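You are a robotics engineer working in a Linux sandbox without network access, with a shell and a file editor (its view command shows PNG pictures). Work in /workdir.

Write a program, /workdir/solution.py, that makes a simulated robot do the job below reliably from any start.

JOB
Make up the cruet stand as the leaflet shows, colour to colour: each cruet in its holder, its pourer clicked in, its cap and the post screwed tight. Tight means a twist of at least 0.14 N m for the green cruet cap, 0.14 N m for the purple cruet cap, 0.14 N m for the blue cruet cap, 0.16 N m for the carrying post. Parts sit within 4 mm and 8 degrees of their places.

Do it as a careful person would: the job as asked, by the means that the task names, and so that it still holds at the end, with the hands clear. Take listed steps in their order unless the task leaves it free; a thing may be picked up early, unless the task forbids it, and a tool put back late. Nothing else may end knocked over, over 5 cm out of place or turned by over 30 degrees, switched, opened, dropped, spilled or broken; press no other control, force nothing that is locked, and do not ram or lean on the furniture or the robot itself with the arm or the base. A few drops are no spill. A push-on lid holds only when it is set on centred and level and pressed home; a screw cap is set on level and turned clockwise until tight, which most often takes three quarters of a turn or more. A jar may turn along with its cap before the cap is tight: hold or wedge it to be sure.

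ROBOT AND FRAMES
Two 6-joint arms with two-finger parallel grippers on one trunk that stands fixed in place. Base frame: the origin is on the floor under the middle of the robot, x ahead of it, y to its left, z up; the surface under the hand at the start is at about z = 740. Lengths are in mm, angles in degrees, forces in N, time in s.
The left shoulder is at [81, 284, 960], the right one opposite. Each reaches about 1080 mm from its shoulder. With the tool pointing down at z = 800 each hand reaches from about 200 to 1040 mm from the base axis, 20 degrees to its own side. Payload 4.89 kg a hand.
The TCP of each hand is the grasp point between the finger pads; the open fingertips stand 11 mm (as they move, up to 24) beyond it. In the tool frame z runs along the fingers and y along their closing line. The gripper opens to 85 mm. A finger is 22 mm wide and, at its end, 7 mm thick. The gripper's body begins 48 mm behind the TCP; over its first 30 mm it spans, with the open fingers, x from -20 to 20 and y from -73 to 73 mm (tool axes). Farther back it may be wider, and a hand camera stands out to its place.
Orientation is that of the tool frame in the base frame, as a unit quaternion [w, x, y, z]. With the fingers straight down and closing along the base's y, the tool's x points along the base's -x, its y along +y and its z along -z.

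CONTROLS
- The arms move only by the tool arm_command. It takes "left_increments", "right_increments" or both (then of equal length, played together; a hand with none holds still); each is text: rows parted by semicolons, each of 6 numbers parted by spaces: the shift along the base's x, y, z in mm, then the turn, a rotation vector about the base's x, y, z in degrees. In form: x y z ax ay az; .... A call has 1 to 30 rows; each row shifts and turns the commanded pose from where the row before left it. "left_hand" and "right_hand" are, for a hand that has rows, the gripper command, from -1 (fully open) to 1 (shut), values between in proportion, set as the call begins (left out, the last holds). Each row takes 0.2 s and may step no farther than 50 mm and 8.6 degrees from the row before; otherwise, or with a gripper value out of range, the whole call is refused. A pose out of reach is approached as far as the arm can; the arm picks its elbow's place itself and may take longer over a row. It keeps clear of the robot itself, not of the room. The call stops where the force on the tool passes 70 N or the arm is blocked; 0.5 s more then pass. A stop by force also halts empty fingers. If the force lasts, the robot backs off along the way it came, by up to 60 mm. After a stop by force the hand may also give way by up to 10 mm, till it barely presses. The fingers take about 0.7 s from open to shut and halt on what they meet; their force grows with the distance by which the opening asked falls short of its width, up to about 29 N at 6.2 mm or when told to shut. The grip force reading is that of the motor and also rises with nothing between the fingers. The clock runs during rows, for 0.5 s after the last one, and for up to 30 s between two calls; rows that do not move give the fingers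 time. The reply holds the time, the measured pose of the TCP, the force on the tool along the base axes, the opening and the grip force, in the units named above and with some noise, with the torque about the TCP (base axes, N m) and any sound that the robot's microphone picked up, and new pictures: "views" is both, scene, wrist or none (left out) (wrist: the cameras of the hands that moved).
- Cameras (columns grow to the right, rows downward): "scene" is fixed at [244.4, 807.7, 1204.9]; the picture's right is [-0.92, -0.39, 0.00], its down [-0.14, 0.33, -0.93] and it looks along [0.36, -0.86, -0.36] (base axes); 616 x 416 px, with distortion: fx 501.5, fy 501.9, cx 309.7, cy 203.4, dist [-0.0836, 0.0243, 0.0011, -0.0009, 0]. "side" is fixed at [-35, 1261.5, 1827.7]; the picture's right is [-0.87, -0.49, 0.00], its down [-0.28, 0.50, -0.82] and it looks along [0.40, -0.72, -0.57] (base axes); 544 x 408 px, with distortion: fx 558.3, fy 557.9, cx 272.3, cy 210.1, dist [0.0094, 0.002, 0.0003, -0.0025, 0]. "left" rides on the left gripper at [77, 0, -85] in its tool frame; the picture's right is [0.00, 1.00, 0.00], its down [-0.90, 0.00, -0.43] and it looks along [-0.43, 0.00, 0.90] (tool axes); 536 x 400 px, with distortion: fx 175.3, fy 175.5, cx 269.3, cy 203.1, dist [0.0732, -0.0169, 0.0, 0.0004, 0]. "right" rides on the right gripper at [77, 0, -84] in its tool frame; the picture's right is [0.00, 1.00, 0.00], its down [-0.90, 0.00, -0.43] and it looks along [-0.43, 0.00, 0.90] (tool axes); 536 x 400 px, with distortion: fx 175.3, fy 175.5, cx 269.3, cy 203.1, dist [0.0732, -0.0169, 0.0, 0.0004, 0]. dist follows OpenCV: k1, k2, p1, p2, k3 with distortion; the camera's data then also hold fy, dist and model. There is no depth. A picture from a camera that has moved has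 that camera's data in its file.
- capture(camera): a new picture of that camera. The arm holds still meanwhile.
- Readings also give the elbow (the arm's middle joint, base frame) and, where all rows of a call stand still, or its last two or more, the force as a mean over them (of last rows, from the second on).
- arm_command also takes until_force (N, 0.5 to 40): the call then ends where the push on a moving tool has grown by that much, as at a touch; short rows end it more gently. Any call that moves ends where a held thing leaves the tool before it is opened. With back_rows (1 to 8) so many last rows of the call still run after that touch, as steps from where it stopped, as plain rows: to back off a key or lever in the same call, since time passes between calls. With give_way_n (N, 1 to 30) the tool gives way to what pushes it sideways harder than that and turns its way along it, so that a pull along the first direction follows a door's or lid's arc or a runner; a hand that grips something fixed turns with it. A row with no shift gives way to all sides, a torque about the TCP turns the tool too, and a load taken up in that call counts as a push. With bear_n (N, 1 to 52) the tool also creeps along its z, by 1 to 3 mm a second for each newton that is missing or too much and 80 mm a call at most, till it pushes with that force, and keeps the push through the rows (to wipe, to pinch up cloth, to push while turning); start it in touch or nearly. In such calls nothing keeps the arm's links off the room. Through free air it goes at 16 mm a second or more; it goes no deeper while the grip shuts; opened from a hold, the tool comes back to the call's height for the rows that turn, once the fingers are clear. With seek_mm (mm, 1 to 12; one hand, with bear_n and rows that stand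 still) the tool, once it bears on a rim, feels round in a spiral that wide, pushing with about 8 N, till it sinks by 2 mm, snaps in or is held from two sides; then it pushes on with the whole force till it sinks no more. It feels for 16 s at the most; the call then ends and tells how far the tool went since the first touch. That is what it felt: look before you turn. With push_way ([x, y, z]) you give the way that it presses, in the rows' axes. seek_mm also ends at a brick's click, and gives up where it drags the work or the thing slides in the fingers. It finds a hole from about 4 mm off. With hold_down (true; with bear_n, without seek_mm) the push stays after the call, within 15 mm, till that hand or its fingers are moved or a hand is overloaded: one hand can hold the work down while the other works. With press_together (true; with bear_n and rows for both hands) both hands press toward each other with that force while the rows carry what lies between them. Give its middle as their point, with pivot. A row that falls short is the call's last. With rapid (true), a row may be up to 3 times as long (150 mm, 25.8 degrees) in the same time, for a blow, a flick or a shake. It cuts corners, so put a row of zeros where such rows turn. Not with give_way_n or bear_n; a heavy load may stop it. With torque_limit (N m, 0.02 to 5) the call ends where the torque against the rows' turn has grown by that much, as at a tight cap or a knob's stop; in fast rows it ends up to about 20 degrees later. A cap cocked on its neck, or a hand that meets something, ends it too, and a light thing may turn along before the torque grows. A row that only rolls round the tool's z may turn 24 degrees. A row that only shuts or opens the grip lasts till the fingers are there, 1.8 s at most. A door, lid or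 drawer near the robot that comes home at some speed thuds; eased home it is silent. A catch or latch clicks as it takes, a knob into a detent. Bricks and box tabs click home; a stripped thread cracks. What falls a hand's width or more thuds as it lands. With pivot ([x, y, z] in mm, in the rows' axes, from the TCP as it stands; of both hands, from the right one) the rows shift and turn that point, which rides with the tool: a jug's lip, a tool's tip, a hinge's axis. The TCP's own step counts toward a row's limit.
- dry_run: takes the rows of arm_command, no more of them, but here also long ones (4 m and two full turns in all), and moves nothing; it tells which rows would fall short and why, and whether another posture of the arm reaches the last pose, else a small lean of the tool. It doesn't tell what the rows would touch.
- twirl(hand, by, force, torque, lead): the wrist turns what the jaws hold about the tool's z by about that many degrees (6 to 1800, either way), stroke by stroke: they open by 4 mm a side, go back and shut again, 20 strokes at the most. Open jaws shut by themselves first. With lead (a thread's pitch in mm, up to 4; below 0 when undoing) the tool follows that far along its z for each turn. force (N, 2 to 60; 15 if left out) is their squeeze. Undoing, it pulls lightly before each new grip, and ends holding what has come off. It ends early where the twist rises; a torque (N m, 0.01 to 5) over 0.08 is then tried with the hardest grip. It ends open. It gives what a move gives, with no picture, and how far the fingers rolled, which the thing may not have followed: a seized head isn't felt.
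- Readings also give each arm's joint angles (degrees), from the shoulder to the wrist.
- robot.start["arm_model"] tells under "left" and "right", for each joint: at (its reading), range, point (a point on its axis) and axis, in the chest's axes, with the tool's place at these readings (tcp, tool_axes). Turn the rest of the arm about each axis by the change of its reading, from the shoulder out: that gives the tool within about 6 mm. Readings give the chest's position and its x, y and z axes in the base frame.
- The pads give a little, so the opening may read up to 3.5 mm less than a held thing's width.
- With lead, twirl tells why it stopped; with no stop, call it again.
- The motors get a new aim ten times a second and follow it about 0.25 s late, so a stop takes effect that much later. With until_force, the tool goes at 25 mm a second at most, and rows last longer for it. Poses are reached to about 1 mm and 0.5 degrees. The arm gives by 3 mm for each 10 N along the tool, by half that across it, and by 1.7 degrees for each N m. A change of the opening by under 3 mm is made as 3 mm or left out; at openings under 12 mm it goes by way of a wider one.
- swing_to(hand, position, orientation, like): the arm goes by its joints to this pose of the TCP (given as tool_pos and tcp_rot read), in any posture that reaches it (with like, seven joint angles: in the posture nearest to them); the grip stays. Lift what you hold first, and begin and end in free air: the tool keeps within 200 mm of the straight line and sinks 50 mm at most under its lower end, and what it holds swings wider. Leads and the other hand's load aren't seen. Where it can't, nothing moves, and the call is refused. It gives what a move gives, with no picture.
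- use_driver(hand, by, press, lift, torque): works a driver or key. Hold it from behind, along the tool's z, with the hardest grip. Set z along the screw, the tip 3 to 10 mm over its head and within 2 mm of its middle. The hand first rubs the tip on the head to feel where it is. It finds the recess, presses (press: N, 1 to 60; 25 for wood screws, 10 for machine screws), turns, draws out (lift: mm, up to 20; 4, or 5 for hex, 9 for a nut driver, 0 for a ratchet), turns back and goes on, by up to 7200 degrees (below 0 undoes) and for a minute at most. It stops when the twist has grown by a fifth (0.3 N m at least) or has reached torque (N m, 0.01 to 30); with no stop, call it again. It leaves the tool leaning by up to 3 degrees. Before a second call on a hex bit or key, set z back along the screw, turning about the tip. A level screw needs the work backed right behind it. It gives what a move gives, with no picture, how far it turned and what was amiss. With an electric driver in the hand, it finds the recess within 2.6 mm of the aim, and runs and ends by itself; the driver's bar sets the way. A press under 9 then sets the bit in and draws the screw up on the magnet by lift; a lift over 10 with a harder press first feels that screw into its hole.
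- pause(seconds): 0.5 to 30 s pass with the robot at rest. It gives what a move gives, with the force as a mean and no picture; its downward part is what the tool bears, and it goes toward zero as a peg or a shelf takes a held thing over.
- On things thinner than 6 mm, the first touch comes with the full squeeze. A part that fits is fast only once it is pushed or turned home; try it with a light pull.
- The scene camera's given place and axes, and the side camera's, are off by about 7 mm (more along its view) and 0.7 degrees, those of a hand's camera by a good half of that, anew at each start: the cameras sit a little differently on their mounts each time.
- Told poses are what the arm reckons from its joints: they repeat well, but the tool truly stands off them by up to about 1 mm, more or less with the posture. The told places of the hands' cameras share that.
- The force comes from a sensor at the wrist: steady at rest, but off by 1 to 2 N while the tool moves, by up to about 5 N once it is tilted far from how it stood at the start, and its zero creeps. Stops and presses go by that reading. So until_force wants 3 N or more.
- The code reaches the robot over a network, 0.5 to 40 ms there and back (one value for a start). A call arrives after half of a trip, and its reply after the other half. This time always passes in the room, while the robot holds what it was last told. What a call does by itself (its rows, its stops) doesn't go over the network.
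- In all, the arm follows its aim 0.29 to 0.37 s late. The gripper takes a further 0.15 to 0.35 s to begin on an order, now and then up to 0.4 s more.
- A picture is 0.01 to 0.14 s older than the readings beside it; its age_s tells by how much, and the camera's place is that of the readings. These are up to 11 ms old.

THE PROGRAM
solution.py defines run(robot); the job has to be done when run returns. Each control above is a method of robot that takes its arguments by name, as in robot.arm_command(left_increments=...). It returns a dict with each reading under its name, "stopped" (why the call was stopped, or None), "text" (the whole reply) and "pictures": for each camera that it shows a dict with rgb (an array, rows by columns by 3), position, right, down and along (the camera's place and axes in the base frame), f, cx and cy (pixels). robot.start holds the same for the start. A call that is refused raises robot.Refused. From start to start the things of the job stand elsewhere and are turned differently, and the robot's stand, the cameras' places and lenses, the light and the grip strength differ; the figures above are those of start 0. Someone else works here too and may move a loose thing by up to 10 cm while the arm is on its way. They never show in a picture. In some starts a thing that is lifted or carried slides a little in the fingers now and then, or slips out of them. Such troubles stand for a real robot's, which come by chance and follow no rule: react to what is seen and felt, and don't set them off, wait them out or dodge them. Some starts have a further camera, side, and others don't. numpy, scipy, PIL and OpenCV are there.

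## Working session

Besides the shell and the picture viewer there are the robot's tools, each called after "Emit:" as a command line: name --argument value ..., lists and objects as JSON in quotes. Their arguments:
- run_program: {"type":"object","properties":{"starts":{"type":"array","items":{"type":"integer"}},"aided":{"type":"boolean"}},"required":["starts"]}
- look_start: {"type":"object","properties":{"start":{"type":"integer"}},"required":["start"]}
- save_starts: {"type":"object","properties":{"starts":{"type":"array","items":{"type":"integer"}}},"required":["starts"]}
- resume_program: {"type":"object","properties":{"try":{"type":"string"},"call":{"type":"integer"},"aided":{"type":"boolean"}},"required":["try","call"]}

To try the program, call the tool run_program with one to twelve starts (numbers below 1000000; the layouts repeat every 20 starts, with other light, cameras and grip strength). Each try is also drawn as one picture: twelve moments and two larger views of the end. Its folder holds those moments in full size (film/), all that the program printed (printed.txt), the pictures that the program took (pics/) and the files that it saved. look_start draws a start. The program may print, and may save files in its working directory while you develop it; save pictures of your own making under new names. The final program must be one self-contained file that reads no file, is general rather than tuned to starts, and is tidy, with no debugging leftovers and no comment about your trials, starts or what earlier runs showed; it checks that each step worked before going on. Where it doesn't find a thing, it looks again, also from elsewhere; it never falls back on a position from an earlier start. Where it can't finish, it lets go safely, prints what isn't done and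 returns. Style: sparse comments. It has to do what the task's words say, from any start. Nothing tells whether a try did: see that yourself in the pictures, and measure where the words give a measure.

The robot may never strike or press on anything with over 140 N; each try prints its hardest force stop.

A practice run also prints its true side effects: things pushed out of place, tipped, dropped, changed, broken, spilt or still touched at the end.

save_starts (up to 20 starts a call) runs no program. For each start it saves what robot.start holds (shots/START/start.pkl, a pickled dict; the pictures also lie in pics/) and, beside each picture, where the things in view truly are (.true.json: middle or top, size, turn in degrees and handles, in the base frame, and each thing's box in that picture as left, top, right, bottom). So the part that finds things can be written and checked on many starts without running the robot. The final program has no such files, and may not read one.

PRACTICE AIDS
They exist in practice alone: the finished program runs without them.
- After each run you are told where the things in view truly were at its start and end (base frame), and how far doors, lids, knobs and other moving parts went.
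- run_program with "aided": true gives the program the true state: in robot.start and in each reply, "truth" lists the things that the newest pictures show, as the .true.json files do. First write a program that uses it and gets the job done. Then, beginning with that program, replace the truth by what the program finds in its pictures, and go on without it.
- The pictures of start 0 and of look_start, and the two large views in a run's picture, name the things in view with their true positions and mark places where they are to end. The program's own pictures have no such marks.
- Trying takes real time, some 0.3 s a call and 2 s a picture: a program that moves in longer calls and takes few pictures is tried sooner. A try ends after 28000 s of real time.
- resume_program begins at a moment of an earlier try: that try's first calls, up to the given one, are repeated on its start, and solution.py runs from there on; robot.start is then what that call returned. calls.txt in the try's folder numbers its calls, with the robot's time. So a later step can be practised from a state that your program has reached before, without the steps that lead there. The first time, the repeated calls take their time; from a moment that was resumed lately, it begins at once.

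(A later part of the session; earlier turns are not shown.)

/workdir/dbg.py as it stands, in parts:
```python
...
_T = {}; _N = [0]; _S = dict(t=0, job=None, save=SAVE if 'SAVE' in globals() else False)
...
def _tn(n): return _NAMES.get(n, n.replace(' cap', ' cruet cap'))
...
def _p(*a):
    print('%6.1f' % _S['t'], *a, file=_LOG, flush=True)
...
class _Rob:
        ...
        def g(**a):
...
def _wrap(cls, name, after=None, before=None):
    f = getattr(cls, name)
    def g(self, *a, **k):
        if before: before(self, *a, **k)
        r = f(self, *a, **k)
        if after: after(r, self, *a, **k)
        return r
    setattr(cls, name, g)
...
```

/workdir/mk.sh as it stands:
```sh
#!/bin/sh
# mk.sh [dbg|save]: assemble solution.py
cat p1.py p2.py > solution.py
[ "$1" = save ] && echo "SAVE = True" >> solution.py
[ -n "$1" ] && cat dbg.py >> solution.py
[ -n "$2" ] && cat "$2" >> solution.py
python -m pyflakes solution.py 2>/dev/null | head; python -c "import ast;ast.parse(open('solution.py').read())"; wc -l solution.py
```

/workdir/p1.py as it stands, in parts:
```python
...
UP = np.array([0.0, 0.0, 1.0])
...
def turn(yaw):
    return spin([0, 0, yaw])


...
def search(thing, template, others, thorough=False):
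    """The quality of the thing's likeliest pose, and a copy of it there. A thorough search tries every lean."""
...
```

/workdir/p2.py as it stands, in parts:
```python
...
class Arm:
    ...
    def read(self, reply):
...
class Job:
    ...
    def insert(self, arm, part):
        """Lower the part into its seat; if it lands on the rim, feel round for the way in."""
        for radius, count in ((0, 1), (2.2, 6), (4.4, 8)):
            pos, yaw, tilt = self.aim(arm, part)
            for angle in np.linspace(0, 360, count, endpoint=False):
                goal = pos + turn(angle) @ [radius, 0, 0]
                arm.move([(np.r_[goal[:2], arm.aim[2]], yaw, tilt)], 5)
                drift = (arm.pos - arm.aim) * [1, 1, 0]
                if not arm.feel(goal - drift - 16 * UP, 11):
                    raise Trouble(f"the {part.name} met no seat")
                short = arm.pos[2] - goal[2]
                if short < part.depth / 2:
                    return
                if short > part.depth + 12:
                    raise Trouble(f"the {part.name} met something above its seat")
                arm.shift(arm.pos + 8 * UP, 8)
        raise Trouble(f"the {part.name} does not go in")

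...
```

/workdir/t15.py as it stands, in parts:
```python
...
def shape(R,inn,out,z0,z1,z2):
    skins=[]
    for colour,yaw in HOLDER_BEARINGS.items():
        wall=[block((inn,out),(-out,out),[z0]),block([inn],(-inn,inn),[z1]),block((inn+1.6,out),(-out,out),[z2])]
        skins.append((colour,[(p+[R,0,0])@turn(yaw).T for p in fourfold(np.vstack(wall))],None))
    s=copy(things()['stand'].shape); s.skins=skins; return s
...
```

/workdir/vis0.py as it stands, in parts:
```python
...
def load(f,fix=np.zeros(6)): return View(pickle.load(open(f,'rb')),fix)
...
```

Emit:
run_program --starts '[512,513,514,515,516,517,518,519,529,526]'

```text
start 512: the program ran to its end; ended at 999 s after 432 calls; force stops 0; side effects: none; picture: runs/026_start512/film.png
truly, at the start (base frame, mm): cruet stand middle [631.0, -10.0, 758.0], turned -95.0 degrees; light soy cruet middle [554.0, 189.0, 800.0], turned -89.0 degrees; dark soy cruet middle [551.0, 289.0, 800.0], turned -89.0 degrees; vinegar cruet middle [654.0, 192.0, 800.0], turned -89.0 degrees; green pourer middle [570.0, -204.0, 758.0], turned 80.0 degrees; green cruet cap middle [652.0, -288.0, 764.0], turned 80.0 degrees; purple pourer middle [559.0, -271.0, 758.0], turned 80.0 degrees; purple cruet cap middle [640.0, -355.0, 764.0], turned 80.0 degrees; blue pourer middle [466.0, -378.0, 751.0], turned -84.0 degrees; blue cruet cap middle [664.0, -221.0, 764.0], turned 80.0 degrees; carrying post middle [656.0, 297.0, 839.0], turned 91.0 degrees; orange tray middle [608.0, -280.0, 747.0], turned -100.0 degrees; cream tray middle [602.0, 240.0, 752.0], turned -89.0 degrees; leaflet middle [860.0, 44.0, 873.0], turned -90.0 degrees
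truly, at the end (base frame, mm): cruet stand middle [631.0, -10.0, 758.0], turned -96.0 degrees; light soy cruet middle [607.0, 43.0, 812.0], turned -68.0 degrees; dark soy cruet middle [597.0, -57.0, 812.0], turned -128.0 degrees; vinegar cruet middle [689.0, -16.0, 812.0], turned -98.0 degrees; green pourer middle [607.0, 43.0, 875.0], turned 107.0 degrees; green cruet cap middle [607.0, 43.0, 874.0], turned 47.0 degrees; purple pourer middle [597.0, -57.0, 875.0], turned 47.0 degrees; purple cruet cap middle [597.0, -57.0, 874.0], turned 75.0 degrees; blue pourer middle [689.0, -16.0, 875.0], turned 79.0 degrees; blue cruet cap middle [689.0, -16.0, 874.0], turned 64.0 degrees; carrying post middle [631.0, -10.0, 851.0], turned 97.0 degrees; orange tray middle [608.0, -280.0, 747.0], turned -100.0 degrees; cream tray middle [602.0, 241.0, 752.0], turned -89.0 degrees
The blue cap stands a twist of 0.22 N m.
The green cap stands a twist of 0.23 N m.
The purple cap stands a twist of 0.45 N m.
The post stands a twist of 0.22 N m.
The cruet stand is made up.

start 513: the program ran to its end; ended at 1020 s after 443 calls; force stops 0; side effects: none; picture: runs/026_start513/film.png
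truly, at the start (base frame, mm): cruet stand middle [741.0, -54.0, 758.0], turned -88.0 degrees; light soy cruet middle [711.0, 146.0, 800.0], turned -97.0 degrees; dark soy cruet middle [723.0, 245.0, 800.0], turned -97.0 degrees; vinegar cruet middle [810.0, 134.0, 800.0], turned -97.0 degrees; green pourer middle [705.0, -247.0, 758.0], turned 90.0 degrees; green cruet cap middle [800.0, -315.0, 764.0], turned 90.0 degrees; purple pourer middle [705.0, -315.0, 758.0], turned 90.0 degrees; purple cruet cap middle [800.0, -383.0, 764.0], turned 90.0 degrees; blue pourer middle [627.0, -320.0, 751.0], turned 155.0 degrees; blue cruet cap middle [800.0, -247.0, 764.0], turned 90.0 degrees; carrying post middle [828.0, 238.0, 839.0], turned 83.0 degrees; cream tray middle [767.0, 190.0, 752.0], turned -97.0 degrees; orange tray middle [755.0, -315.0, 747.0], turned -90.0 degrees
truly, at the end (base frame, mm): cruet stand middle [741.0, -54.0, 758.0], turned -88.0 degrees; light soy cruet middle [710.0, -4.0, 812.0], turned -61.0 degrees; dark soy cruet middle [713.0, -105.0, 812.0], turned -121.0 degrees; vinegar cruet middle [799.0, -52.0, 812.0], turned -91.0 degrees; green pourer middle [710.0, -4.0, 875.0], turned 118.0 degrees; green cruet cap middle [710.0, -4.0, 874.0], turned 118.0 degrees; purple pourer middle [713.0, -105.0, 875.0], turned 58.0 degrees; purple cruet cap middle [713.0, -105.0, 874.0], turned 101.0 degrees; blue pourer middle [799.0, -52.0, 875.0], turned 19.0 degrees; blue cruet cap middle [799.0, -52.0, 874.0], turned 77.0 degrees; carrying post middle [741.0, -54.0, 851.0], turned 83.0 degrees
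The blue cap stands a twist of 0.23 N m.
The green cap stands a twist of 0.24 N m.
The purple cap stands a twist of 0.37 N m.
The post stands a twist of 0.27 N m.
The cruet stand is made up.

start 514: the program ran to its end; ended at 972 s after 433 calls; force stops 0; side effects: none; picture: runs/026_start514/film.png
truly, at the start (base frame, mm): cruet stand middle [705.0, 36.0, 758.0], turned 11.0 degrees; light soy cruet middle [707.0, 233.0, 800.0], turned -91.0 degrees; dark soy cruet middle [710.0, 333.0, 800.0], turned -91.0 degrees; vinegar cruet middle [807.0, 231.0, 800.0], turned -91.0 degrees; green pourer middle [705.0, -147.0, 758.0], turned 90.0 degrees; green cruet cap middle [800.0, -215.0, 764.0], turned 90.0 degrees; purple pourer middle [705.0, -215.0, 758.0], turned 90.0 degrees; purple cruet cap middle [800.0, -283.0, 764.0], turned 90.0 degrees; blue pourer middle [604.0, -263.0, 751.0], turned 36.0 degrees; blue cruet cap middle [800.0, -147.0, 764.0], turned 90.0 degrees; carrying post middle [815.0, 336.0, 839.0], turned 89.0 degrees; cream tray middle [759.0, 282.0, 752.0], turned -91.0 degrees; orange tray middle [755.0, -215.0, 747.0], turned -90.0 degrees
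truly, at the end (base frame, mm): cruet stand middle [705.0, 36.0, 758.0], turned 11.0 degrees; light soy cruet middle [661.0, -2.0, 812.0], turned -52.0 degrees; dark soy cruet middle [760.0, 17.0, 812.0], turned -112.0 degrees; vinegar cruet middle [694.0, 93.0, 812.0], turned -82.0 degrees; green pourer middle [661.0, -2.0, 875.0], turned 122.0 degrees; green cruet cap middle [661.0, -2.0, 874.0], turned 87.0 degrees; purple pourer middle [760.0, 17.0, 875.0], turned 87.0 degrees; purple cruet cap middle [760.0, 17.0, 874.0], turned 87.0 degrees; blue pourer middle [694.0, 93.0, 875.0], turned 111.0 degrees; blue cruet cap middle [694.0, 93.0, 874.0], turned 88.0 degrees; carrying post middle [705.0, 36.0, 851.0], turned 95.0 degrees
The blue cap stands a twist of 0.21 N m.
The green cap stands a twist of 0.24 N m.
The purple cap stands a twist of 0.41 N m.
The post stands a twist of 0.28 N m.
The cruet stand is made up.

start 515: the program ran to its end; ended at 1079 s after 523 calls; force stops 0; side effects: none; picture: runs/026_start515/film.png
truly, at the start (base frame, mm): cruet stand middle [581.0, 2.0, 758.0], turned -90.0 degrees; light soy cruet middle [565.0, 201.0, 800.0], turned -92.0 degrees; dark soy cruet middle [569.0, 301.0, 800.0], turned -92.0 degrees; vinegar cruet middle [665.0, 197.0, 800.0], turned -92.0 degrees; green pourer middle [566.0, -193.0, 758.0], turned 82.0 degrees; green cruet cap middle [651.0, -274.0, 764.0], turned 82.0 degrees; purple pourer middle [556.0, -261.0, 758.0], turned 82.0 degrees; purple cruet cap middle [641.0, -341.0, 764.0], turned 82.0 degrees; blue pourer middle [527.0, -316.0, 755.0], turned 55.0 degrees; blue cruet cap middle [660.0, -206.0, 764.0], turned 82.0 degrees; carrying post middle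 [674.0, 302.0, 839.0], turned 88.0 degrees; orange tray middle [606.0, -268.0, 747.0], turned -98.0 degrees; cream tray middle [617.0, 249.0, 752.0], turned -92.0 degrees
truly, at the end (base frame, mm): cruet stand middle [582.0, 3.0, 758.0], turned -90.0 degrees; light soy cruet middle [553.0, 53.0, 812.0], turned -63.0 degrees; dark soy cruet middle [552.0, -47.0, 812.0], turned -123.0 degrees; vinegar cruet middle [640.0, 2.0, 812.0], turned -93.0 degrees; green pourer middle [553.0, 53.0, 875.0], turned 110.0 degrees; green cruet cap middle [553.0, 53.0, 874.0], turned 49.0 degrees; purple pourer middle [552.0, -47.0, 875.0], turned 50.0 degrees; purple cruet cap middle [552.0, -47.0, 874.0], turned 78.0 degrees; blue pourer middle [640.0, 2.0, 875.0], turned 76.0 degrees; blue cruet cap middle [640.0, 2.0, 874.0], turned 80.0 degrees; carrying post middle [582.0, 3.0, 851.0], turned 92.0 degrees; orange tray middle [606.0, -268.0, 747.0], turned -98.0 degrees; cream tray middle [617.0, 249.0, 752.0], turned -92.0 degrees
Trouble: the green cruet left the fingers.
Trouble: the blue pourer does not go in.
The blue cap stands a twist of 0.25 N m.
The green cap stands a twist of 0.50 N m.
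The purple cap stands a twist of 0.23 N m.
The post stands a twist of 0.27 N m.
The cruet stand is made up.

start 516: the program ran to its end; ended at 975 s after 441 calls; force stops 0; side effects: none; picture: runs/026_start516/film.png
truly, at the start (base frame, mm): cruet stand middle [689.0, -13.0, 758.0], turned 77.0 degrees; light soy cruet middle [705.0, 185.0, 800.0], turned -90.0 degrees; dark soy cruet middle [705.0, 285.0, 800.0], turned -90.0 degrees; vinegar cruet middle [805.0, 185.0, 800.0], turned -90.0 degrees; green pourer middle [724.0, -214.0, 758.0], turned 95.0 degrees; green cruet cap middle [825.0, -273.0, 764.0], turned 95.0 degrees; purple pourer middle [730.0, -282.0, 758.0], turned 95.0 degrees; purple cruet cap middle [831.0, -341.0, 764.0], turned 95.0 degrees; blue pourer middle [564.0, -313.0, 751.0], turned -92.0 degrees; blue cruet cap middle [818.0, -205.0, 764.0], turned 95.0 degrees; carrying post middle [810.0, 290.0, 839.0], turned 90.0 degrees; cream tray middle [755.0, 235.0, 752.0], turned -90.0 degrees; orange tray middle [780.0, -277.0, 747.0], turned -85.0 degrees
truly, at the end (base frame, mm): cruet stand middle [689.0, -13.0, 758.0], turned 76.0 degrees; light soy cruet middle [706.0, -68.0, 812.0], turned -76.0 degrees; dark soy cruet middle [729.0, 29.0, 812.0], turned -136.0 degrees; vinegar cruet middle [633.0, 1.0, 812.0], turned -106.0 degrees; green pourer middle [706.0, -68.0, 875.0], turned 97.0 degrees; green cruet cap middle [706.0, -68.0, 874.0], turned 129.0 degrees; purple pourer middle [729.0, 29.0, 875.0], turned 63.0 degrees; purple cruet cap middle [729.0, 29.0, 874.0], turned 99.0 degrees; blue cruet cap middle [633.0, 1.0, 874.0], turned 93.0 degrees; carrying post middle [689.0, -13.0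, 851.0], turned 95.0 degrees
The blue cap stands a twist of 0.20 N m.
The green cap stands a twist of 0.25 N m.
The purple cap stands a twist of 0.24 N m.
The post stands a twist of 0.22 N m.
The cruet stand is made up.

start 517: the program ran to its end; ended at 999 s after 438 calls; force stops 0; side effects: none; picture: runs/026_start517/film.png
truly, at the start (base frame, mm): cruet stand middle [676.0, 26.0, 758.0], turned -88.0 degrees; light soy cruet middle [607.0, 241.0, 800.0], turned -86.0 degrees; dark soy cruet middle [601.0, 341.0, 800.0], turned -86.0 degrees; vinegar cruet middle [707.0, 248.0, 800.0], turned -86.0 degrees; green pourer middle [602.0, -144.0, 758.0], turned 90.0 degrees; green cruet cap middle [697.0, -212.0, 764.0], turned 90.0 degrees; purple pourer middle [602.0, -212.0, 758.0], turned 90.0 degrees; purple cruet cap middle [697.0, -280.0, 764.0], turned 90.0 degrees; blue pourer middle [619.0, -358.0, 751.0], turned -91.0 degrees; blue cruet cap middle [697.0, -144.0, 764.0], turned 90.0 degrees; carrying post middle [705.0, 353.0, 839.0], turned 94.0 degrees; orange tray middle [652.0, -212.0, 747.0], turned -90.0 degrees; cream tray middle [654.0, 295.0, 752.0], turned -86.0 degrees
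truly, at the end (base frame, mm): cruet stand middle [677.0, 26.0, 758.0], turned -88.0 degrees; light soy cruet middle [646.0, 75.0, 812.0], turned -61.0 degrees; dark soy cruet middle [649.0, -25.0, 812.0], turned -121.0 degrees; vinegar cruet middle [735.0, 28.0, 812.0], turned -91.0 degrees; green pourer middle [646.0, 75.0, 875.0], turned 117.0 degrees; green cruet cap middle [646.0, 75.0, 874.0], turned 57.0 degrees; purple pourer middle [649.0, -25.0, 875.0], turned 58.0 degrees; purple cruet cap middle [649.0, -25.0, 874.0], turned 87.0 degrees; blue pourer middle [735.0, 28.0, 875.0], turned 63.0 degrees; blue cruet cap middle [735.0, 28.0, 874.0], turned 88.0 degrees; carrying post middle [677.0, 26.0, 851.0], turned 104.0 degrees; cream tray middle [654.0, 295.0, 752.0], turned -86.0 degrees; orange tray middle [652.0, -212.0, 747.0], turned -90.0 degrees
The blue cap stands a twist of 0.24 N m.
The green cap stands a twist of 0.21 N m.
The purple cap stands a twist of 0.23 N m.
The post stands a twist of 0.25 N m.
The cruet stand is made up.

start 518: the program ran to its end; ended at 1013 s after 456 calls; force stops 0; side effects: none; picture: runs/026_start518/film.png
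truly, at the start (base frame, mm): cruet stand middle [638.0, 48.0, 758.0], turned -85.0 degrees; light soy cruet middle [557.0, 260.0, 800.0], turned -95.0 degrees; dark soy cruet middle [565.0, 360.0, 800.0], turned -95.0 degrees; vinegar cruet middle [657.0, 252.0, 800.0], turned -95.0 degrees; green pourer middle [554.0, -147.0, 758.0], turned 91.0 degrees; green cruet cap middle [651.0, -213.0, 764.0], turned 91.0 degrees; purple pourer middle [556.0, -215.0, 758.0], turned 91.0 degrees; purple cruet cap middle [652.0, -281.0, 764.0], turned 91.0 degrees; blue pourer middle [456.0, -276.0, 751.0], turned 169.0 degrees; blue cruet cap middle [649.0, -145.0, 764.0], turned 91.0 degrees; carrying post middle [670.0, 356.0, 839.0], turned 85.0 degrees; orange tray middle [606.0, -214.0, 747.0], turned -89.0 degrees; cream tray middle [611.0, 306.0, 752.0], turned -95.0 degrees
truly, at the end (base frame, mm): cruet stand middle [638.0, 48.0, 758.0], turned -85.0 degrees; light soy cruet middle [605.0, 96.0, 812.0], turned -58.0 degrees; dark soy cruet middle [613.0, -5.0, 812.0], turned -118.0 degrees; vinegar cruet middle [696.0, 53.0, 812.0], turned -88.0 degrees; green pourer middle [605.0, 96.0, 875.0], turned 118.0 degrees; green cruet cap middle [605.0, 96.0, 874.0], turned 118.0 degrees; purple pourer middle [613.0, -5.0, 875.0], turned 59.0 degrees; purple cruet cap middle [613.0, -5.0, 874.0], turned 89.0 degrees; blue pourer middle [696.0, 53.0, 875.0], turned 31.0 degrees; blue cruet cap middle [696.0, 53.0, 874.0], turned 89.0 degrees; carrying post middle [638.0, 48.0, 851.0], turned 88.0 degrees; cream tray middle [611.0, 306.0, 752.0], turned -95.0 degrees; orange tray middle [606.0, -214.0, 747.0], turned -89.0 degrees
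The blue cap stands a twist of 0.29 N m.
The green cap stands a twist of 0.34 N m.
The purple cap stands a twist of 0.21 N m.
The post stands a twist of 0.25 N m.
The cruet stand is made up.

start 519: the program ran to its end; ended at 961 s after 450 calls; force stops 0; side effects: none; picture: runs/026_start519/film.png
truly, at the start (base frame, mm): cruet stand middle [632.0, -66.0, 758.0], turned 16.0 degrees; light soy cruet middle [606.0, 165.0, 800.0], turned -100.0 degrees; dark soy cruet middle [623.0, 263.0, 800.0], turned -100.0 degrees; vinegar cruet middle [704.0, 147.0, 800.0], turned -100.0 degrees; green pourer middle [605.0, -247.0, 758.0], turned 90.0 degrees; green cruet cap middle [700.0, -315.0, 764.0], turned 90.0 degrees; purple pourer middle [605.0, -315.0, 758.0], turned 90.0 degrees; purple cruet cap middle [700.0, -383.0, 764.0], turned 90.0 degrees; blue pourer middle [477.0, -362.0, 751.0], turned 95.0 degrees; blue cruet cap middle [700.0, -247.0, 764.0], turned 90.0 degrees; carrying post middle [727.0, 250.0, 839.0], turned 80.0 degrees; orange tray middle [655.0, -315.0, 747.0], turned -90.0 degrees; cream tray middle [663.0, 205.0, 752.0], turned -100.0 degrees
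truly, at the end (base frame, mm): cruet stand middle [632.0, -66.0, 758.0], turned 16.0 degrees; light soy cruet middle [592.0, -107.0, 812.0], turned -137.0 degrees; dark soy cruet middle [689.0, -80.0, 812.0], turned -107.0 degrees; vinegar cruet middle [617.0, -10.0, 812.0], turned -77.0 degrees; green pourer middle [592.0, -107.0, 875.0], turned 87.0 degrees; green cruet cap middle [592.0, -107.0, 874.0], turned 118.0 degrees; purple pourer middle [689.0, -80.0, 875.0], turned 88.0 degrees; purple cruet cap middle [689.0, -80.0, 874.0], turned 88.0 degrees; blue pourer middle [617.0, -10.0, 875.0], turned 78.0 degrees; blue cruet cap middle [617.0, -10.0, 874.0], turned 88.0 degrees; carrying post middle [632.0, -66.0, 851.0], turned 85.0 degrees; orange tray middle [655.0, -315.0, 747.0], turned -90.0 degrees; cream tray middle [663.0, 205.0, 752.0], turned -100.0 degrees
The blue cap stands a twist of 0.25 N m.
The green cap stands a twist of 0.24 N m.
The purple cap stands a twist of 0.27 N m.
The post stands a twist of 0.20 N m.
The cruet stand is made up.

start 529: the program ran to its end; ended at 1012 s after 474 calls; force stops 0; side effects: none; picture: runs/026_start529/film.png
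truly, at the start (base frame, mm): cruet stand middle [642.0, -114.0, 758.0], turned -4.0 degrees; light soy cruet middle [672.0, 77.0, 800.0], turned -90.0 degrees; dark soy cruet middle [672.0, 177.0, 800.0], turned -90.0 degrees; vinegar cruet middle [772.0, 77.0, 800.0], turned -90.0 degrees; green pourer middle [655.0, -297.0, 758.0], turned 90.0 degrees; green cruet cap middle [750.0, -365.0, 764.0], turned 90.0 degrees; purple pourer middle [655.0, -365.0, 758.0], turned 90.0 degrees; purple cruet cap middle [750.0, -433.0, 764.0], turned 90.0 degrees; blue pourer middle [620.0, -447.0, 755.0], turned 126.0 degrees; blue cruet cap middle [750.0, -297.0, 764.0], turned 90.0 degrees; carrying post middle [777.0, 182.0, 839.0], turned 90.0 degrees; orange tray middle [705.0, -365.0, 747.0], turned -90.0 degrees; cream tray middle [722.0, 127.0, 752.0], turned -90.0 degrees
truly, at the end (base frame, mm): cruet stand middle [643.0, -115.0, 758.0], turned -4.0 degrees; light soy cruet middle [590.0, -140.0, 812.0], turned -67.0 degrees; dark soy cruet middle [691.0, -147.0, 812.0], turned -127.0 degrees; vinegar cruet middle [647.0, -57.0, 812.0], turned -97.0 degrees; green pourer middle [590.0, -140.0, 875.0], turned 117.0 degrees; green cruet cap middle [590.0, -140.0, 874.0], turned 87.0 degrees; purple pourer middle [691.0, -147.0, 875.0], turned 57.0 degrees; purple cruet cap middle [691.0, -147.0, 874.0], turned 88.0 degrees; blue pourer middle [647.0, -57.0, 875.0], turned 73.0 degrees; blue cruet cap middle [647.0, -57.0, 874.0], turned 88.0 degrees; carrying post middle [643.0, -115.0, 851.0], turned 95.0 degrees; orange tray middle [705.0, -365.0, 747.0], turned -90.0 degrees
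The blue cap stands a twist of 0.28 N m.
The green cap stands a twist of 0.28 N m.
Trouble: the purple cap is no longer where it was.
The purple cap stands a twist of 0.20 N m.
The post stands a twist of 0.26 N m.
The cruet stand is made up.

start 526: the program ran to its end; ended at 992 s after 458 calls; force stops 0; side effects: none; picture: runs/026_start526/film.png
truly, at the start (base frame, mm): cruet stand middle [651.0, 19.0, 758.0], turned -91.0 degrees; light soy cruet middle [551.0, 254.0, 800.0], turned -94.0 degrees; dark soy cruet middle [559.0, 354.0, 800.0], turned -94.0 degrees; vinegar cruet middle [651.0, 246.0, 800.0], turned -94.0 degrees; green pourer middle [574.0, -153.0, 758.0], turned 93.0 degrees; green cruet cap middle [672.0, -217.0, 764.0], turned 93.0 degrees; purple pourer middle [577.0, -221.0, 758.0], turned 93.0 degrees; purple cruet cap middle [676.0, -285.0, 764.0], turned 93.0 degrees; blue pourer middle [548.0, -304.0, 755.0], turned 52.0 degrees; blue cruet cap middle [669.0, -149.0, 764.0], turned 93.0 degrees; carrying post middle [664.0, 350.0, 839.0], turned 86.0 degrees; orange tray middle [627.0, -219.0, 747.0], turned -87.0 degrees; cream tray middle [605.0, 300.0, 752.0], turned -94.0 degrees
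truly, at the end (base frame, mm): cruet stand middle [651.0, 19.0, 758.0], turned -92.0 degrees; light soy cruet middle [623.0, 70.0, 812.0], turned -64.0 degrees; dark soy cruet middle [621.0, -31.0, 812.0], turned -124.0 degrees; vinegar cruet middle [709.0, 17.0, 812.0], turned -94.0 degrees; green pourer middle [623.0, 70.0, 875.0], turned 120.0 degrees; green cruet cap middle [623.0, 70.0, 874.0], turned 120.0 degrees; purple pourer middle [621.0, -31.0, 875.0], turned 63.0 degrees; purple cruet cap middle [621.0, -31.0, 874.0], turned 90.0 degrees; blue pourer middle [709.0, 17.0, 875.0], turned -2.0 degrees; blue cruet cap middle [709.0, 17.0, 874.0], turned 90.0 degrees; carrying post middle [651.0, 19.0, 851.0], turned 88.0 degrees; cream tray middle [605.0, 300.0, 752.0], turned -94.0 degrees; orange tray middle [627.0, -219.0, 747.0], turned -87.0 degrees
The blue cap stands a twist of 0.23 N m.
The green cap stands a twist of 0.25 N m.
The purple cap stands a twist of 0.27 N m.
The post stands a twist of 0.26 N m.
The cruet stand is made up.
```

```bash
cd /workdir && cp solution.py final_026.py && python - <<'E'
import cv2,numpy as np,glob
ims=[]
for d in sorted(glob.glob('runs/026_*')):
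    f=sorted(glob.glob(d+'/pics/*_*.png'))
    im=cv2.imread(sorted(glob.glob(d+'/film/*.png'))[-1]); h,w=im.shape[:2]
    im=im[int(h*.3):int(h*.9),int(w*.15):int(w*.8)]; im=cv2.resize(im,(400,250),interpolation=cv2.INTER_CUBIC); cv2.putText(im,d[-3:],(4,16),0,0.6,(0,255,255),2); ims.append(im)
ims+=[ims[0]*0]*2
cv2.imwrite('v/end026.png',np.vstack([np.hstack(ims[i:i+3]) for i in range(0,12,3)]))
E
grep -nE "capture" runs/026_start515/calls.txt | awk '{print $1,$2}' | cut -d: -f2 | tr '\n' ';' | cut -c1-1200; echo; ls runs/026_start515/pics | grep png | tr '\n' ' ' | sed 's/.png//g' | cut -c500-1500
```

```text
5 10.1;8 13.9;13 20.3;16 24.1;19 30.8;22 38.8;24 44.4;27 49.1;32 61.4;35 69.4;37 75.0;40 79.7;43 89.3;46 92.1;49 95.1;51 99.1;53 101.2;56 105.9;62 115.6;65 118.4;67 121.1;70 123.9;73 126.4;75 130.4;77 132.4;80 139.1;86 149.2;89 152.0;91 154.2;94 157.1;97 159.6;99 163.6;101 165.7;107 172.5;109 176.0;111 181.8;114 186.4;117 190.0;119 193.4;121 199.3;124 203.9;127 207.1;129 211.2;131 213.2;134 217.2;140 227.4;143 230.2;148 243.5;150 245.1;153 251.2;156 255.3;159 258.4;161 260.8;163 262.8;166 268.3;178 285.2;181 288.0;184 295.7;187 298.5;190 301.4;192 303.8;194 305.2;197 310.4;213 332.9;216 335.7;219 343.2;222 346.0;225 350.2;227 352.7;229 354.7;237 370.0;240 372.8;243 378.4;245 381.2;247 383.2;249 384.6;259 402.9;262 405.7;265 408.1;267 410.5;269 412.5;272 418.7;278 426.1;299 453.4;331 501.1;333 504.5;335 510.4;338 515.0;341 518.3;343 520.7;345 522.2;348 528.4;364 548.3;367 551.1;370 557.6;373 560.4;376 562.7;378 565.3;380 566.8;383 572.0;402 660.6;405 663.4;408 670.6;411 673.4;414 676.5;416 679.1;418 681.1;421 688.1;441 779.2;444 782.0;447 790.0;450 792.9;453 795.3;455 797.9;457 800.0;460 806.1;477 896.9;480 899.7;485 912.4;487 914.0;490 918.2;493 921.0;496 923.6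;498 926.4;500 928.4;

6_right 189_right 191_right 193_right 197_right 210_right 213_right 216_right 220_right 223_right 225_right 227_right 230_right 248_right 251_right 254_right 257_right 260_right 263_right 265_right 273_right 277_right 280_right 282_right 284_right 286_right 297_right 300_right 303_right 305_right 307_right 311_right 317_right 339_right 373_right 375_right 377_right 381_right 384_right 386_right 388_right 391_right 408_right 411_right 414_right 417_right 420_right 422_right 424_right 428_right 449_right 452_right 455_right 458_right 461_right 464_right 466_right 469_right 491_right 494_right 497_right 500_right 503_right 505_right 507_right 511_right 529_right 532_right 537_left 539_left 542_left 545_left 548_left 550_left 552_left 557_left 573_left 576_left 
```

View /workdir/v/end026.png

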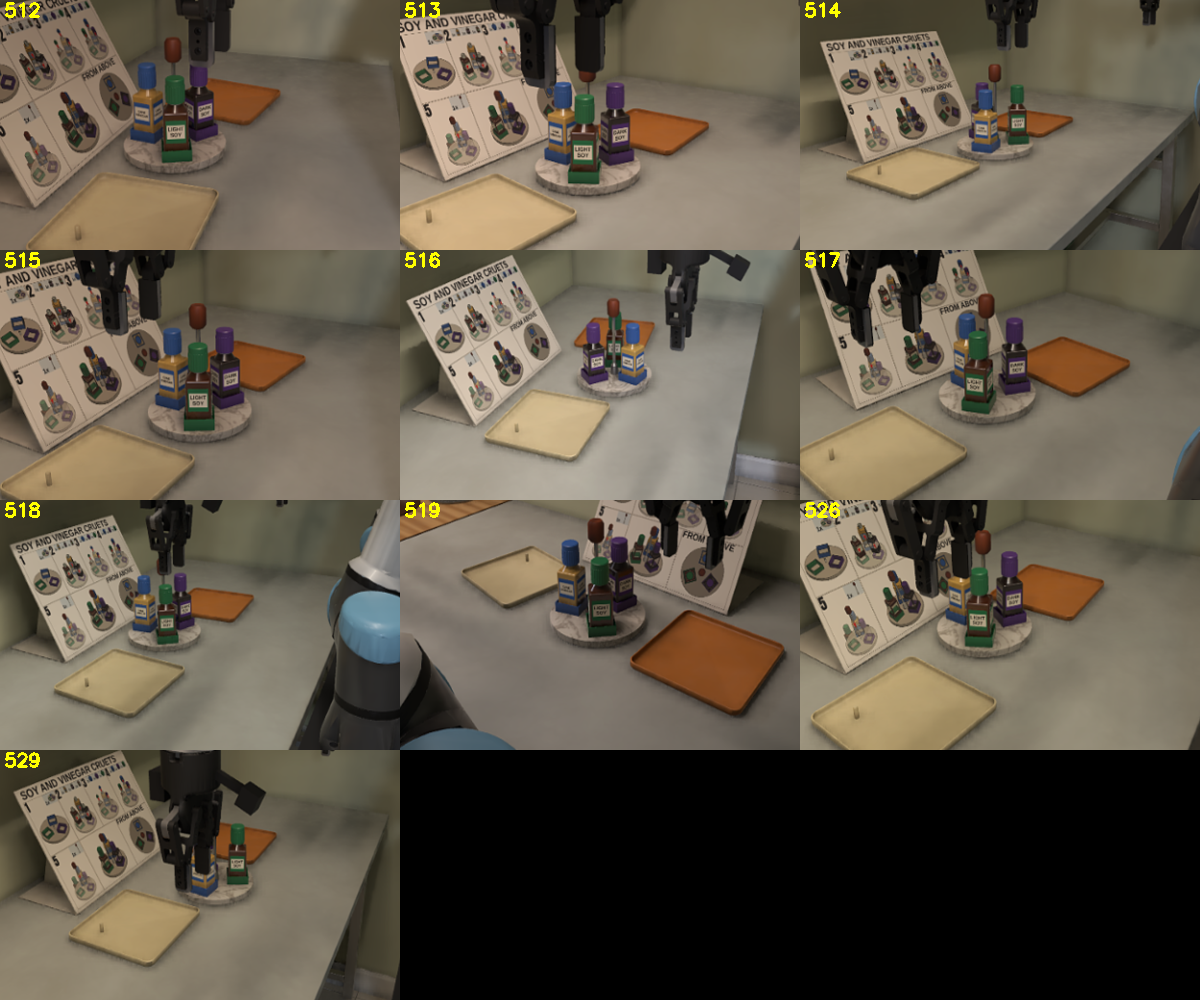

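```bash
cd /workdir && ls runs/026_start529/pics | grep png | tr '\n' ' ' | sed 's/.png//g' | cut -c950-1300; python - <<'E'
import cv2,numpy as np
ims=[]
for n in (305,307,311,317,339,386,388,391):
    im=cv2.imread(f'runs/026_start515/pics/{n}_right.png')[170:290,214:324]
    im=cv2.resize(im,None,fx=3.2,fy=3.2,interpolation=cv2.INTER_CUBIC); cv2.putText(im,str(n),(4,16),0,0.55,(0,255,255),1); ims.append(im)
cv2.imwrite('v/a515.png',np.vstack([np.hstack(ims[:4]),np.hstack(ims[4:])]))
E
sed -n 268,334p runs/026_start515/calls.txt | awk '{printf "%s:%s ",$1,$2}'
```

```text
18_right 421_right 424_right 426_right 431_right 434_right 437_right 439_right 441_right 444_right 476_right 479_right 485_left 487_left 490_left 493_left 496_left 498_left 500_left 504_left 520_left 524_left 
268:412.5 269:412.5 270:413.9 271:418.7 272:418.7 273:419.8 274:422.9 275:424.1 276:425.1 277:426.1 278:426.1 279:427.2 280:430.3 281:431.6 282:432.6 283:434.4 284:435.5 285:436.5 286:438.2 287:439.4 288:440.4 289:442.3 290:443.5 291:444.5 292:445.8 293:446.9 294:447.9 295:450.2 296:451.4 297:452.4 298:453.4 299:453.4 300:454.5 301:457.1 302:458.3 303:459.3 304:461.1 305:462.3 306:463.3 307:465.1 308:466.3 309:467.3 310:469.0 311:470.2 312:471.2 313:473.0 314:474.2 315:475.2 316:477.0 317:478.2 318:479.2 319:481.1 320:482.2 321:483.2 322:485.0 323:486.2 324:487.8 325:492.8 326:495.3 327:496.5 328:497.9 329:499.5 330:501.1 331:501.1 332:504.5 333:504.5 334:510.4 
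```

View /workdir/v/a515.png

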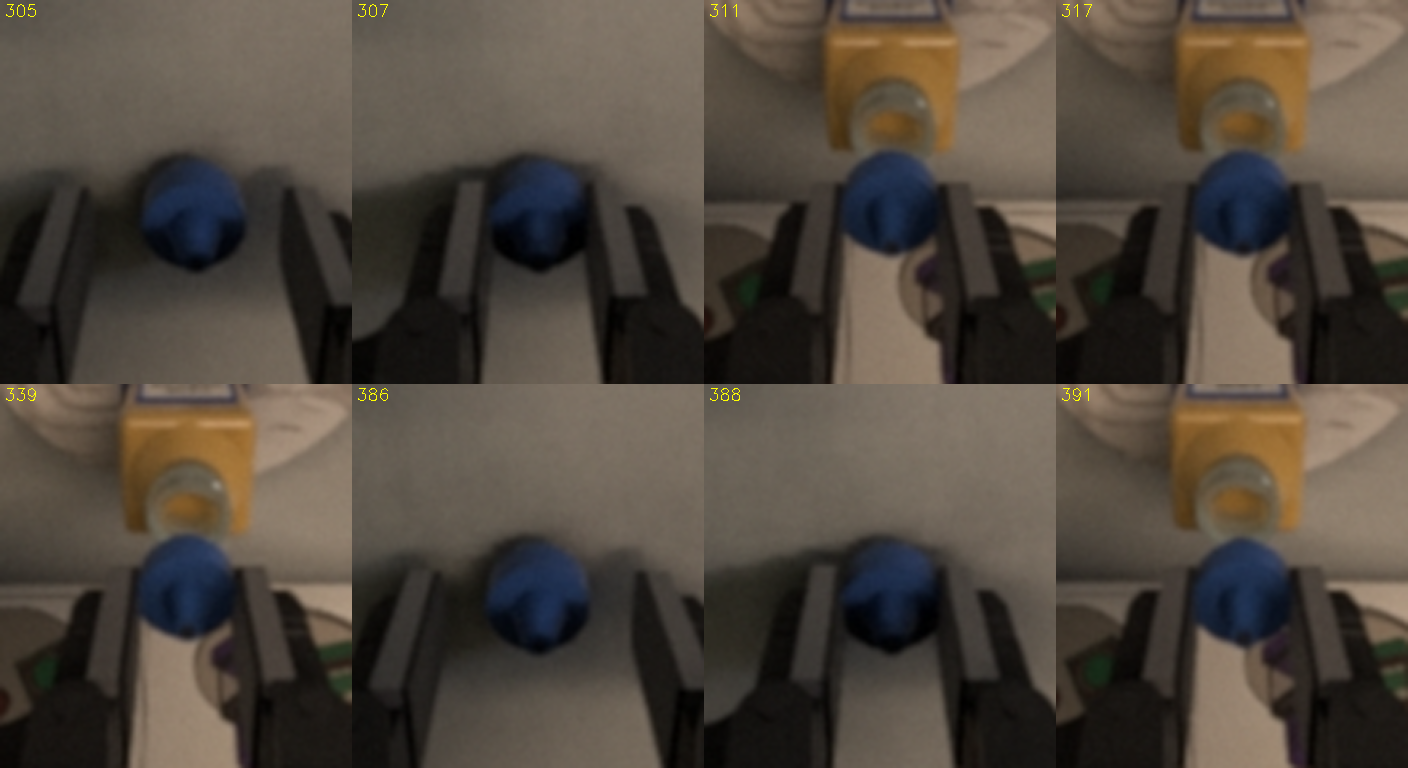

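```bash
cd /workdir && python - <<'E'
import json
for n in (305,307,311,317,339,386,388,391):
    d=json.load(open(f'runs/026_start515/pics/{n}_right.json')); print(n,d['position'],d['along'])
E
grep -h -A2 "took .* pourer .* tilt 0 " runs/025_start415/log.txt | grep took | cut -c1-120; awk '/MOUNT blue pourer/{f=1} /MOUNT blue cap/{f=0} f' runs/025_start415/log.txt | grep -E "aim|feel True|fit-held" | tail -8 | cut -c1-170
cat > solution.py <<'E'
def run(robot):
    s = robot.start
    print({k: s[k] for k in ("time_s", "right_tool_pos", "right_force", "right_gripper_width", "stopped")})
    r = robot.capture(camera="right")
    print([(t["name"], t["centre"], t["tilt"]) for t in r["truth"] if t["name"] in ("blue pourer", "vinegar cruet")])
    r = robot.pause(seconds=0.6)
    print(r["right_tool_pos"], r["right_force"])
    for _ in range(4):
        r = robot.arm_command(right_increments="0 0 -2 0 0 0;0 0 0 0 0 0;0 0 0 0 0 0")
        print(r["right_tool_pos"], r["right_force"], [l for l in r["text"].splitlines() if l.startswith("heard")])
E
```

```text
305 [336.0, -152.5, 858.2] [0.4277, 0.0034, -0.9039]
307 [336.0, -152.5, 858.3] [0.4278, 0.0035, -0.9039]
311 [565.6, -0.1, 1011.5] [0.4279, 0.0034, -0.9039]
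317 [564.6, 1.6, 1011.8] [0.431, -0.0036, -0.9023]
339 [564.7, 0.6, 1011.5] [0.4312, 0.0015, -0.9023]
386 [334.5, -150.9, 858.3] [0.4312, 0.0048, -0.9022]
388 [334.5, -150.9, 858.4] [0.4312, 0.0048, -0.9022]
391 [566.6, 2.2, 1011.7] [0.4316, 0.0043, -0.9021]
 222.1   took green pourer right yaw 0 tilt 0 w 22.8 load [-0.2  0.1 33.3] call 133
 283.9   took purple pourer right yaw 0 tilt 0 w 22.5 load [ 1.4  0.  33.2] call 174
 328.6   took blue pourer right yaw -34 tilt 0 w 28.8 load [-0.5 14.6 14.7] call 205
 420.2   took blue pourer right yaw 0 tilt 0 w 22.8 load [ 0.7 -0.1 33.3] call 259
 401.7   feel True at [ 412.2 -141.4  769.6] from goal [ 2.3  0.2 60.4] F [1.1 0.  1.3]
 420.2       fit-held blue pourer [80] q 0.61 moved [1.  0.5 2.5] rot [0. 0. 0.] err [-0.3  1.  -2.2] tilt 0/1
 426.6       fit-held blue pourer [81] q 0.90 moved [-0.   0.  -4.4] rot [0. 0. 0.] err [-0.4  0.4  2.5] tilt 0/1
 426.6       fit-held blue pourer [81] q 0.92 moved [ 0.  -0.  -4.4] rot [0. 0. 0.] err [-0.4  0.4  2.5] tilt 0/1
 426.6       fit-held blue pourer [81] q 0.97 moved [-1.6  0.  -1.5] rot [ 0.  -0.3  0. ] err [ 1.2  0.4 -0.3] tilt 0/1
 426.6   aim [641.2   1.6 893.5] yaw 0 tilt 0 load err [ 0.6 -0.1  0.6] tilt 0/1 base err [ 0.5  0.5 -0.3] tilt 0/0
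 431.3   feel True at [641.7   1.9 895.4] from goal [ 0.6  0.7 17.9] F [-0.5 -0.2  2. ]
 436.4   feel True at [640.7   2.1 903.9] from goal [-0.2  0.2  9.9] F [-0.3 -0.7  1.6]
```

Emit:
resume_program --try "026_start515" --call 274 --aided true

```text
start 515: the program ran to its end; ended at 429 s after 6 calls; force stops 0; side effects: cruet pourer2 is still touched; picture: runs/027_start515/film.png
truly, at the start (base frame, mm): cruet stand middle [581.0, 2.0, 758.0], turned -90.0 degrees; light soy cruet middle [565.0, 201.0, 800.0], turned -92.0 degrees; dark soy cruet middle [569.0, 301.0, 800.0], turned -92.0 degrees; vinegar cruet middle [665.0, 197.0, 800.0], turned -92.0 degrees; green pourer middle [566.0, -193.0, 758.0], turned 82.0 degrees; green cruet cap middle [651.0, -274.0, 764.0], turned 82.0 degrees; purple pourer middle [556.0, -261.0, 758.0], turned 82.0 degrees; purple cruet cap middle [641.0, -341.0, 764.0], turned 82.0 degrees; blue pourer middle [527.0, -316.0, 755.0], turned 55.0 degrees; blue cruet cap middle [660.0, -206.0, 764.0], turned 82.0 degrees; carrying post middle [674.0, 302.0, 839.0], turned 88.0 degrees; orange tray middle [606.0, -268.0, 747.0], turned -98.0 degrees; cream tray middle [617.0, 249.0, 752.0], turned -92.0 degrees
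truly, at the end (base frame, mm): cruet stand middle [581.0, 2.0, 758.0], turned -90.0 degrees; light soy cruet middle [553.0, 53.0, 812.0], turned -61.0 degrees; dark soy cruet middle [552.0, -48.0, 812.0], turned -123.0 degrees; vinegar cruet middle [640.0, 2.0, 812.0], turned -90.0 degrees; green pourer middle [553.0, 53.0, 875.0], turned 112.0 degrees; green cruet cap middle [651.0, -274.0, 764.0], turned 82.0 degrees; purple pourer middle [552.0, -48.0, 875.0], turned 50.0 degrees; purple cruet cap middle [641.0, -341.0, 764.0], turned 82.0 degrees; blue pourer middle [641.0, 2.0, 876.0], turned 78.0 degrees; blue cruet cap middle [660.0, -206.0, 764.0], turned 82.0 degrees; carrying post middle [674.0, 302.0, 839.0], turned 88.0 degrees; leaflet middle [845.0, 32.0, 873.0], turned -90.0 degrees; cream tray middle [617.0, 249.0, 752.0], turned -92.0 degrees; orange tray middle [606.0, -268.0, 747.0], turned -98.0 degrees
{'time_s': 422.9, 'right_tool_pos': [641.9, 1.5, 900.4], 'right_force': [-1.5, -0.8, 2.2], 'right_gripper_width': 22.5, 'stopped': "stopped in row 13 (right hand): the force on the tool changed by as much as was asked; the commanded pose now lies on the row's line, as far along as the tool got"}
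[('vinegar cruet', [640.0, 2.0, 812.0], 0), ('blue pourer', [640.0, 1.0, 876.0], 0)]
[641.9, 1.5, 900.4] [-1.3, -0.8, 1.2]
[642.0, 1.6, 900.3] [-1.4, -0.9, 4.3] []
[641.7, 1.4, 900.3] [-0.7, -0.6, 8.5] []
[642.1, 1.7, 900.2] [-2.0, -1.3, 12.4] []
[642.0, 1.7, 900.1] [-1.5, -1.1, 16.0] []
```

```bash
cd /workdir && ./mk.sh && cmp solution.py final_026.py && echo restored
```

```text
1268 solution.py
restored
```

```bash
cd /workdir && python - <<'E'
import glob,re,numpy as np,collections
S=collections.defaultdict(list)
for f in glob.glob('runs/01[68]_*/log.txt')+glob.glob('runs/02[15]_*/log.txt'):
    L=open(f).read().splitlines(); part=None
    for i,l in enumerate(L):
        m=re.search(r'MOUNT (.*) call',l)
        if m: part=m.group(1).split()[-1]
        if '  aim [' in l and i+1<len(L):
            for k in L[i+1:i+4]:
                m=re.search(r'feel True at \[.*?\] from goal \[(.*?)\]',k)
                if m: S[part].append(float(m.group(1).split()[2])-16); break
for k,v in S.items(): v=np.array(v); print(k,len(v),np.percentile(v,[0,5,50,95,99,100]).round(1),np.sort(v)[-4:].round(1))
import cv2
ims=[]
for n in (421,424,426,431,434,437):
    im=cv2.imread(f'runs/026_start529/pics/{n}_right.png')[60:330,100:436]; cv2.putText(im,str(n),(4,16),0,0.55,(0,255,255),1); ims.append(im)
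cv2.imwrite('v/a529.png',np.vstack([np.hstack(ims[:3]),np.hstack(ims[3:])]))
import json
for n in (421,424,426,431,434,437): print(n,json.load(open(f'runs/026_start529/pics/{n}_right.json'))['position'])
E
```

```text
cruet 125 [-1.9 -0.7  0.4 11.1 36.4 37.3] [18.4 35.7 36.6 37.3]
pourer 120 [-7.1 -1.3  0.8  2.6  3.3  4.3] [3.  3.1 3.4 4.3]
cap 120 [-2.9 -2.1 -0.3  0.8  1.3  1.8] [1.1 1.2 1.3 1.8]
post 42 [-1.7 -0.2  1.2  1.9 14.  14.4] [ 1.8  1.9 13.4 14.4]
421 [674.4, -433.4, 912.0]
424 [547.5, -396.5, 891.5]
426 [644.7, -561.6, 891.8]
431 [642.3, -332.6, 891.0]
434 [585.3, -446.2, 911.7]
437 [585.8, -447.6, 906.7]
```

View /workdir/v/a529.png

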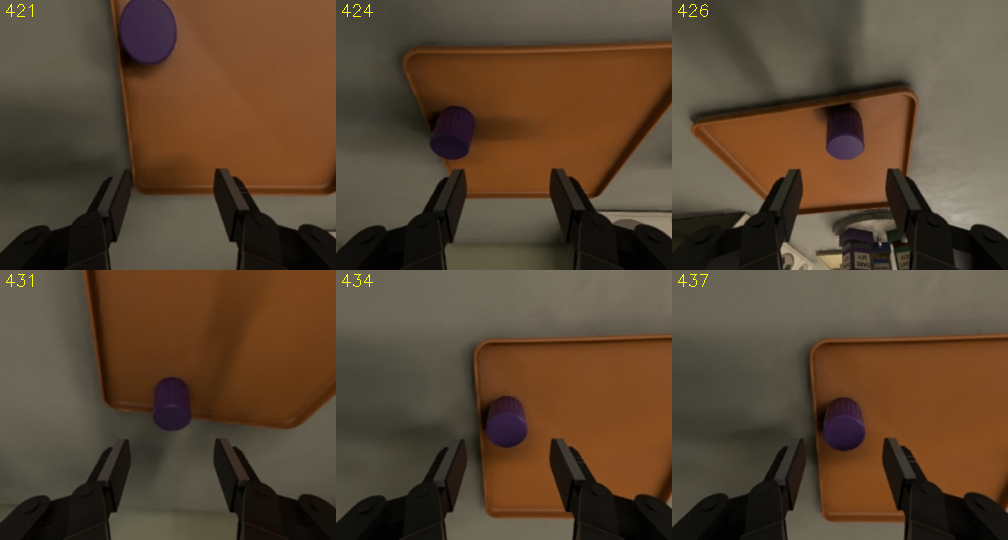

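```bash
cd /workdir && cp p2.py p2_026.py && python - <<'E'
s=open('p2.py').read()
old='''        """Lower the part into its seat; if it lands on the rim, feel round for the way in."""
'''
new=old+'''        rim = -np.inf
'''
assert old in s; s=s.replace(old,new)
old="""                short = arm.pos[2] - goal[2]
                if short < part.depth / 2:
                    return
"""
new="""                short, rim = arm.pos[2] - goal[2], max(rim, arm.pos[2])
                if short < part.depth / 2 or arm.pos[2] < rim - 0.65 * part.depth:
                    return
"""
assert old in s; s=s.replace(old,new)
open('p2.py','w').write(s)
E
cat > v/miss.py <<'E'

# ======== wrong load estimates
_aim1 = Job.aim; _ERR = {}
def _aim2(self, arm, part):
    pos, yaw, tilt = _aim1(self, arm, part)
    if part.name not in _ERR:
        k = len(_ERR); g = np.random.default_rng(k + int(abs(self.stand.pos[1]) * 10))
        xy = turn(g.uniform(0, 360)) @ [3.2, 0, 0]; z = -0.65 * part.depth * UP
        _ERR[part.name] = [z, xy, xy + z][k % 3]; _p('ERR', part.name, _ERR[part.name])
    return pos + _ERR[part.name], yaw, tilt
Job.aim = _aim2
_wrap(Job, 'insert', lambda r, j, a, p: _p('  IN', p.name, 'true centre', _T.get(_tn(p.name), {}).get('centre'), 'hand', a.pos), None)
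_wrap(Job, 'free_hands', before=lambda j: _ERR.update({k: np.zeros(3) for k in _ERR}))
E
./mk.sh save v/miss.py
```

```text
1359 solution.py
```

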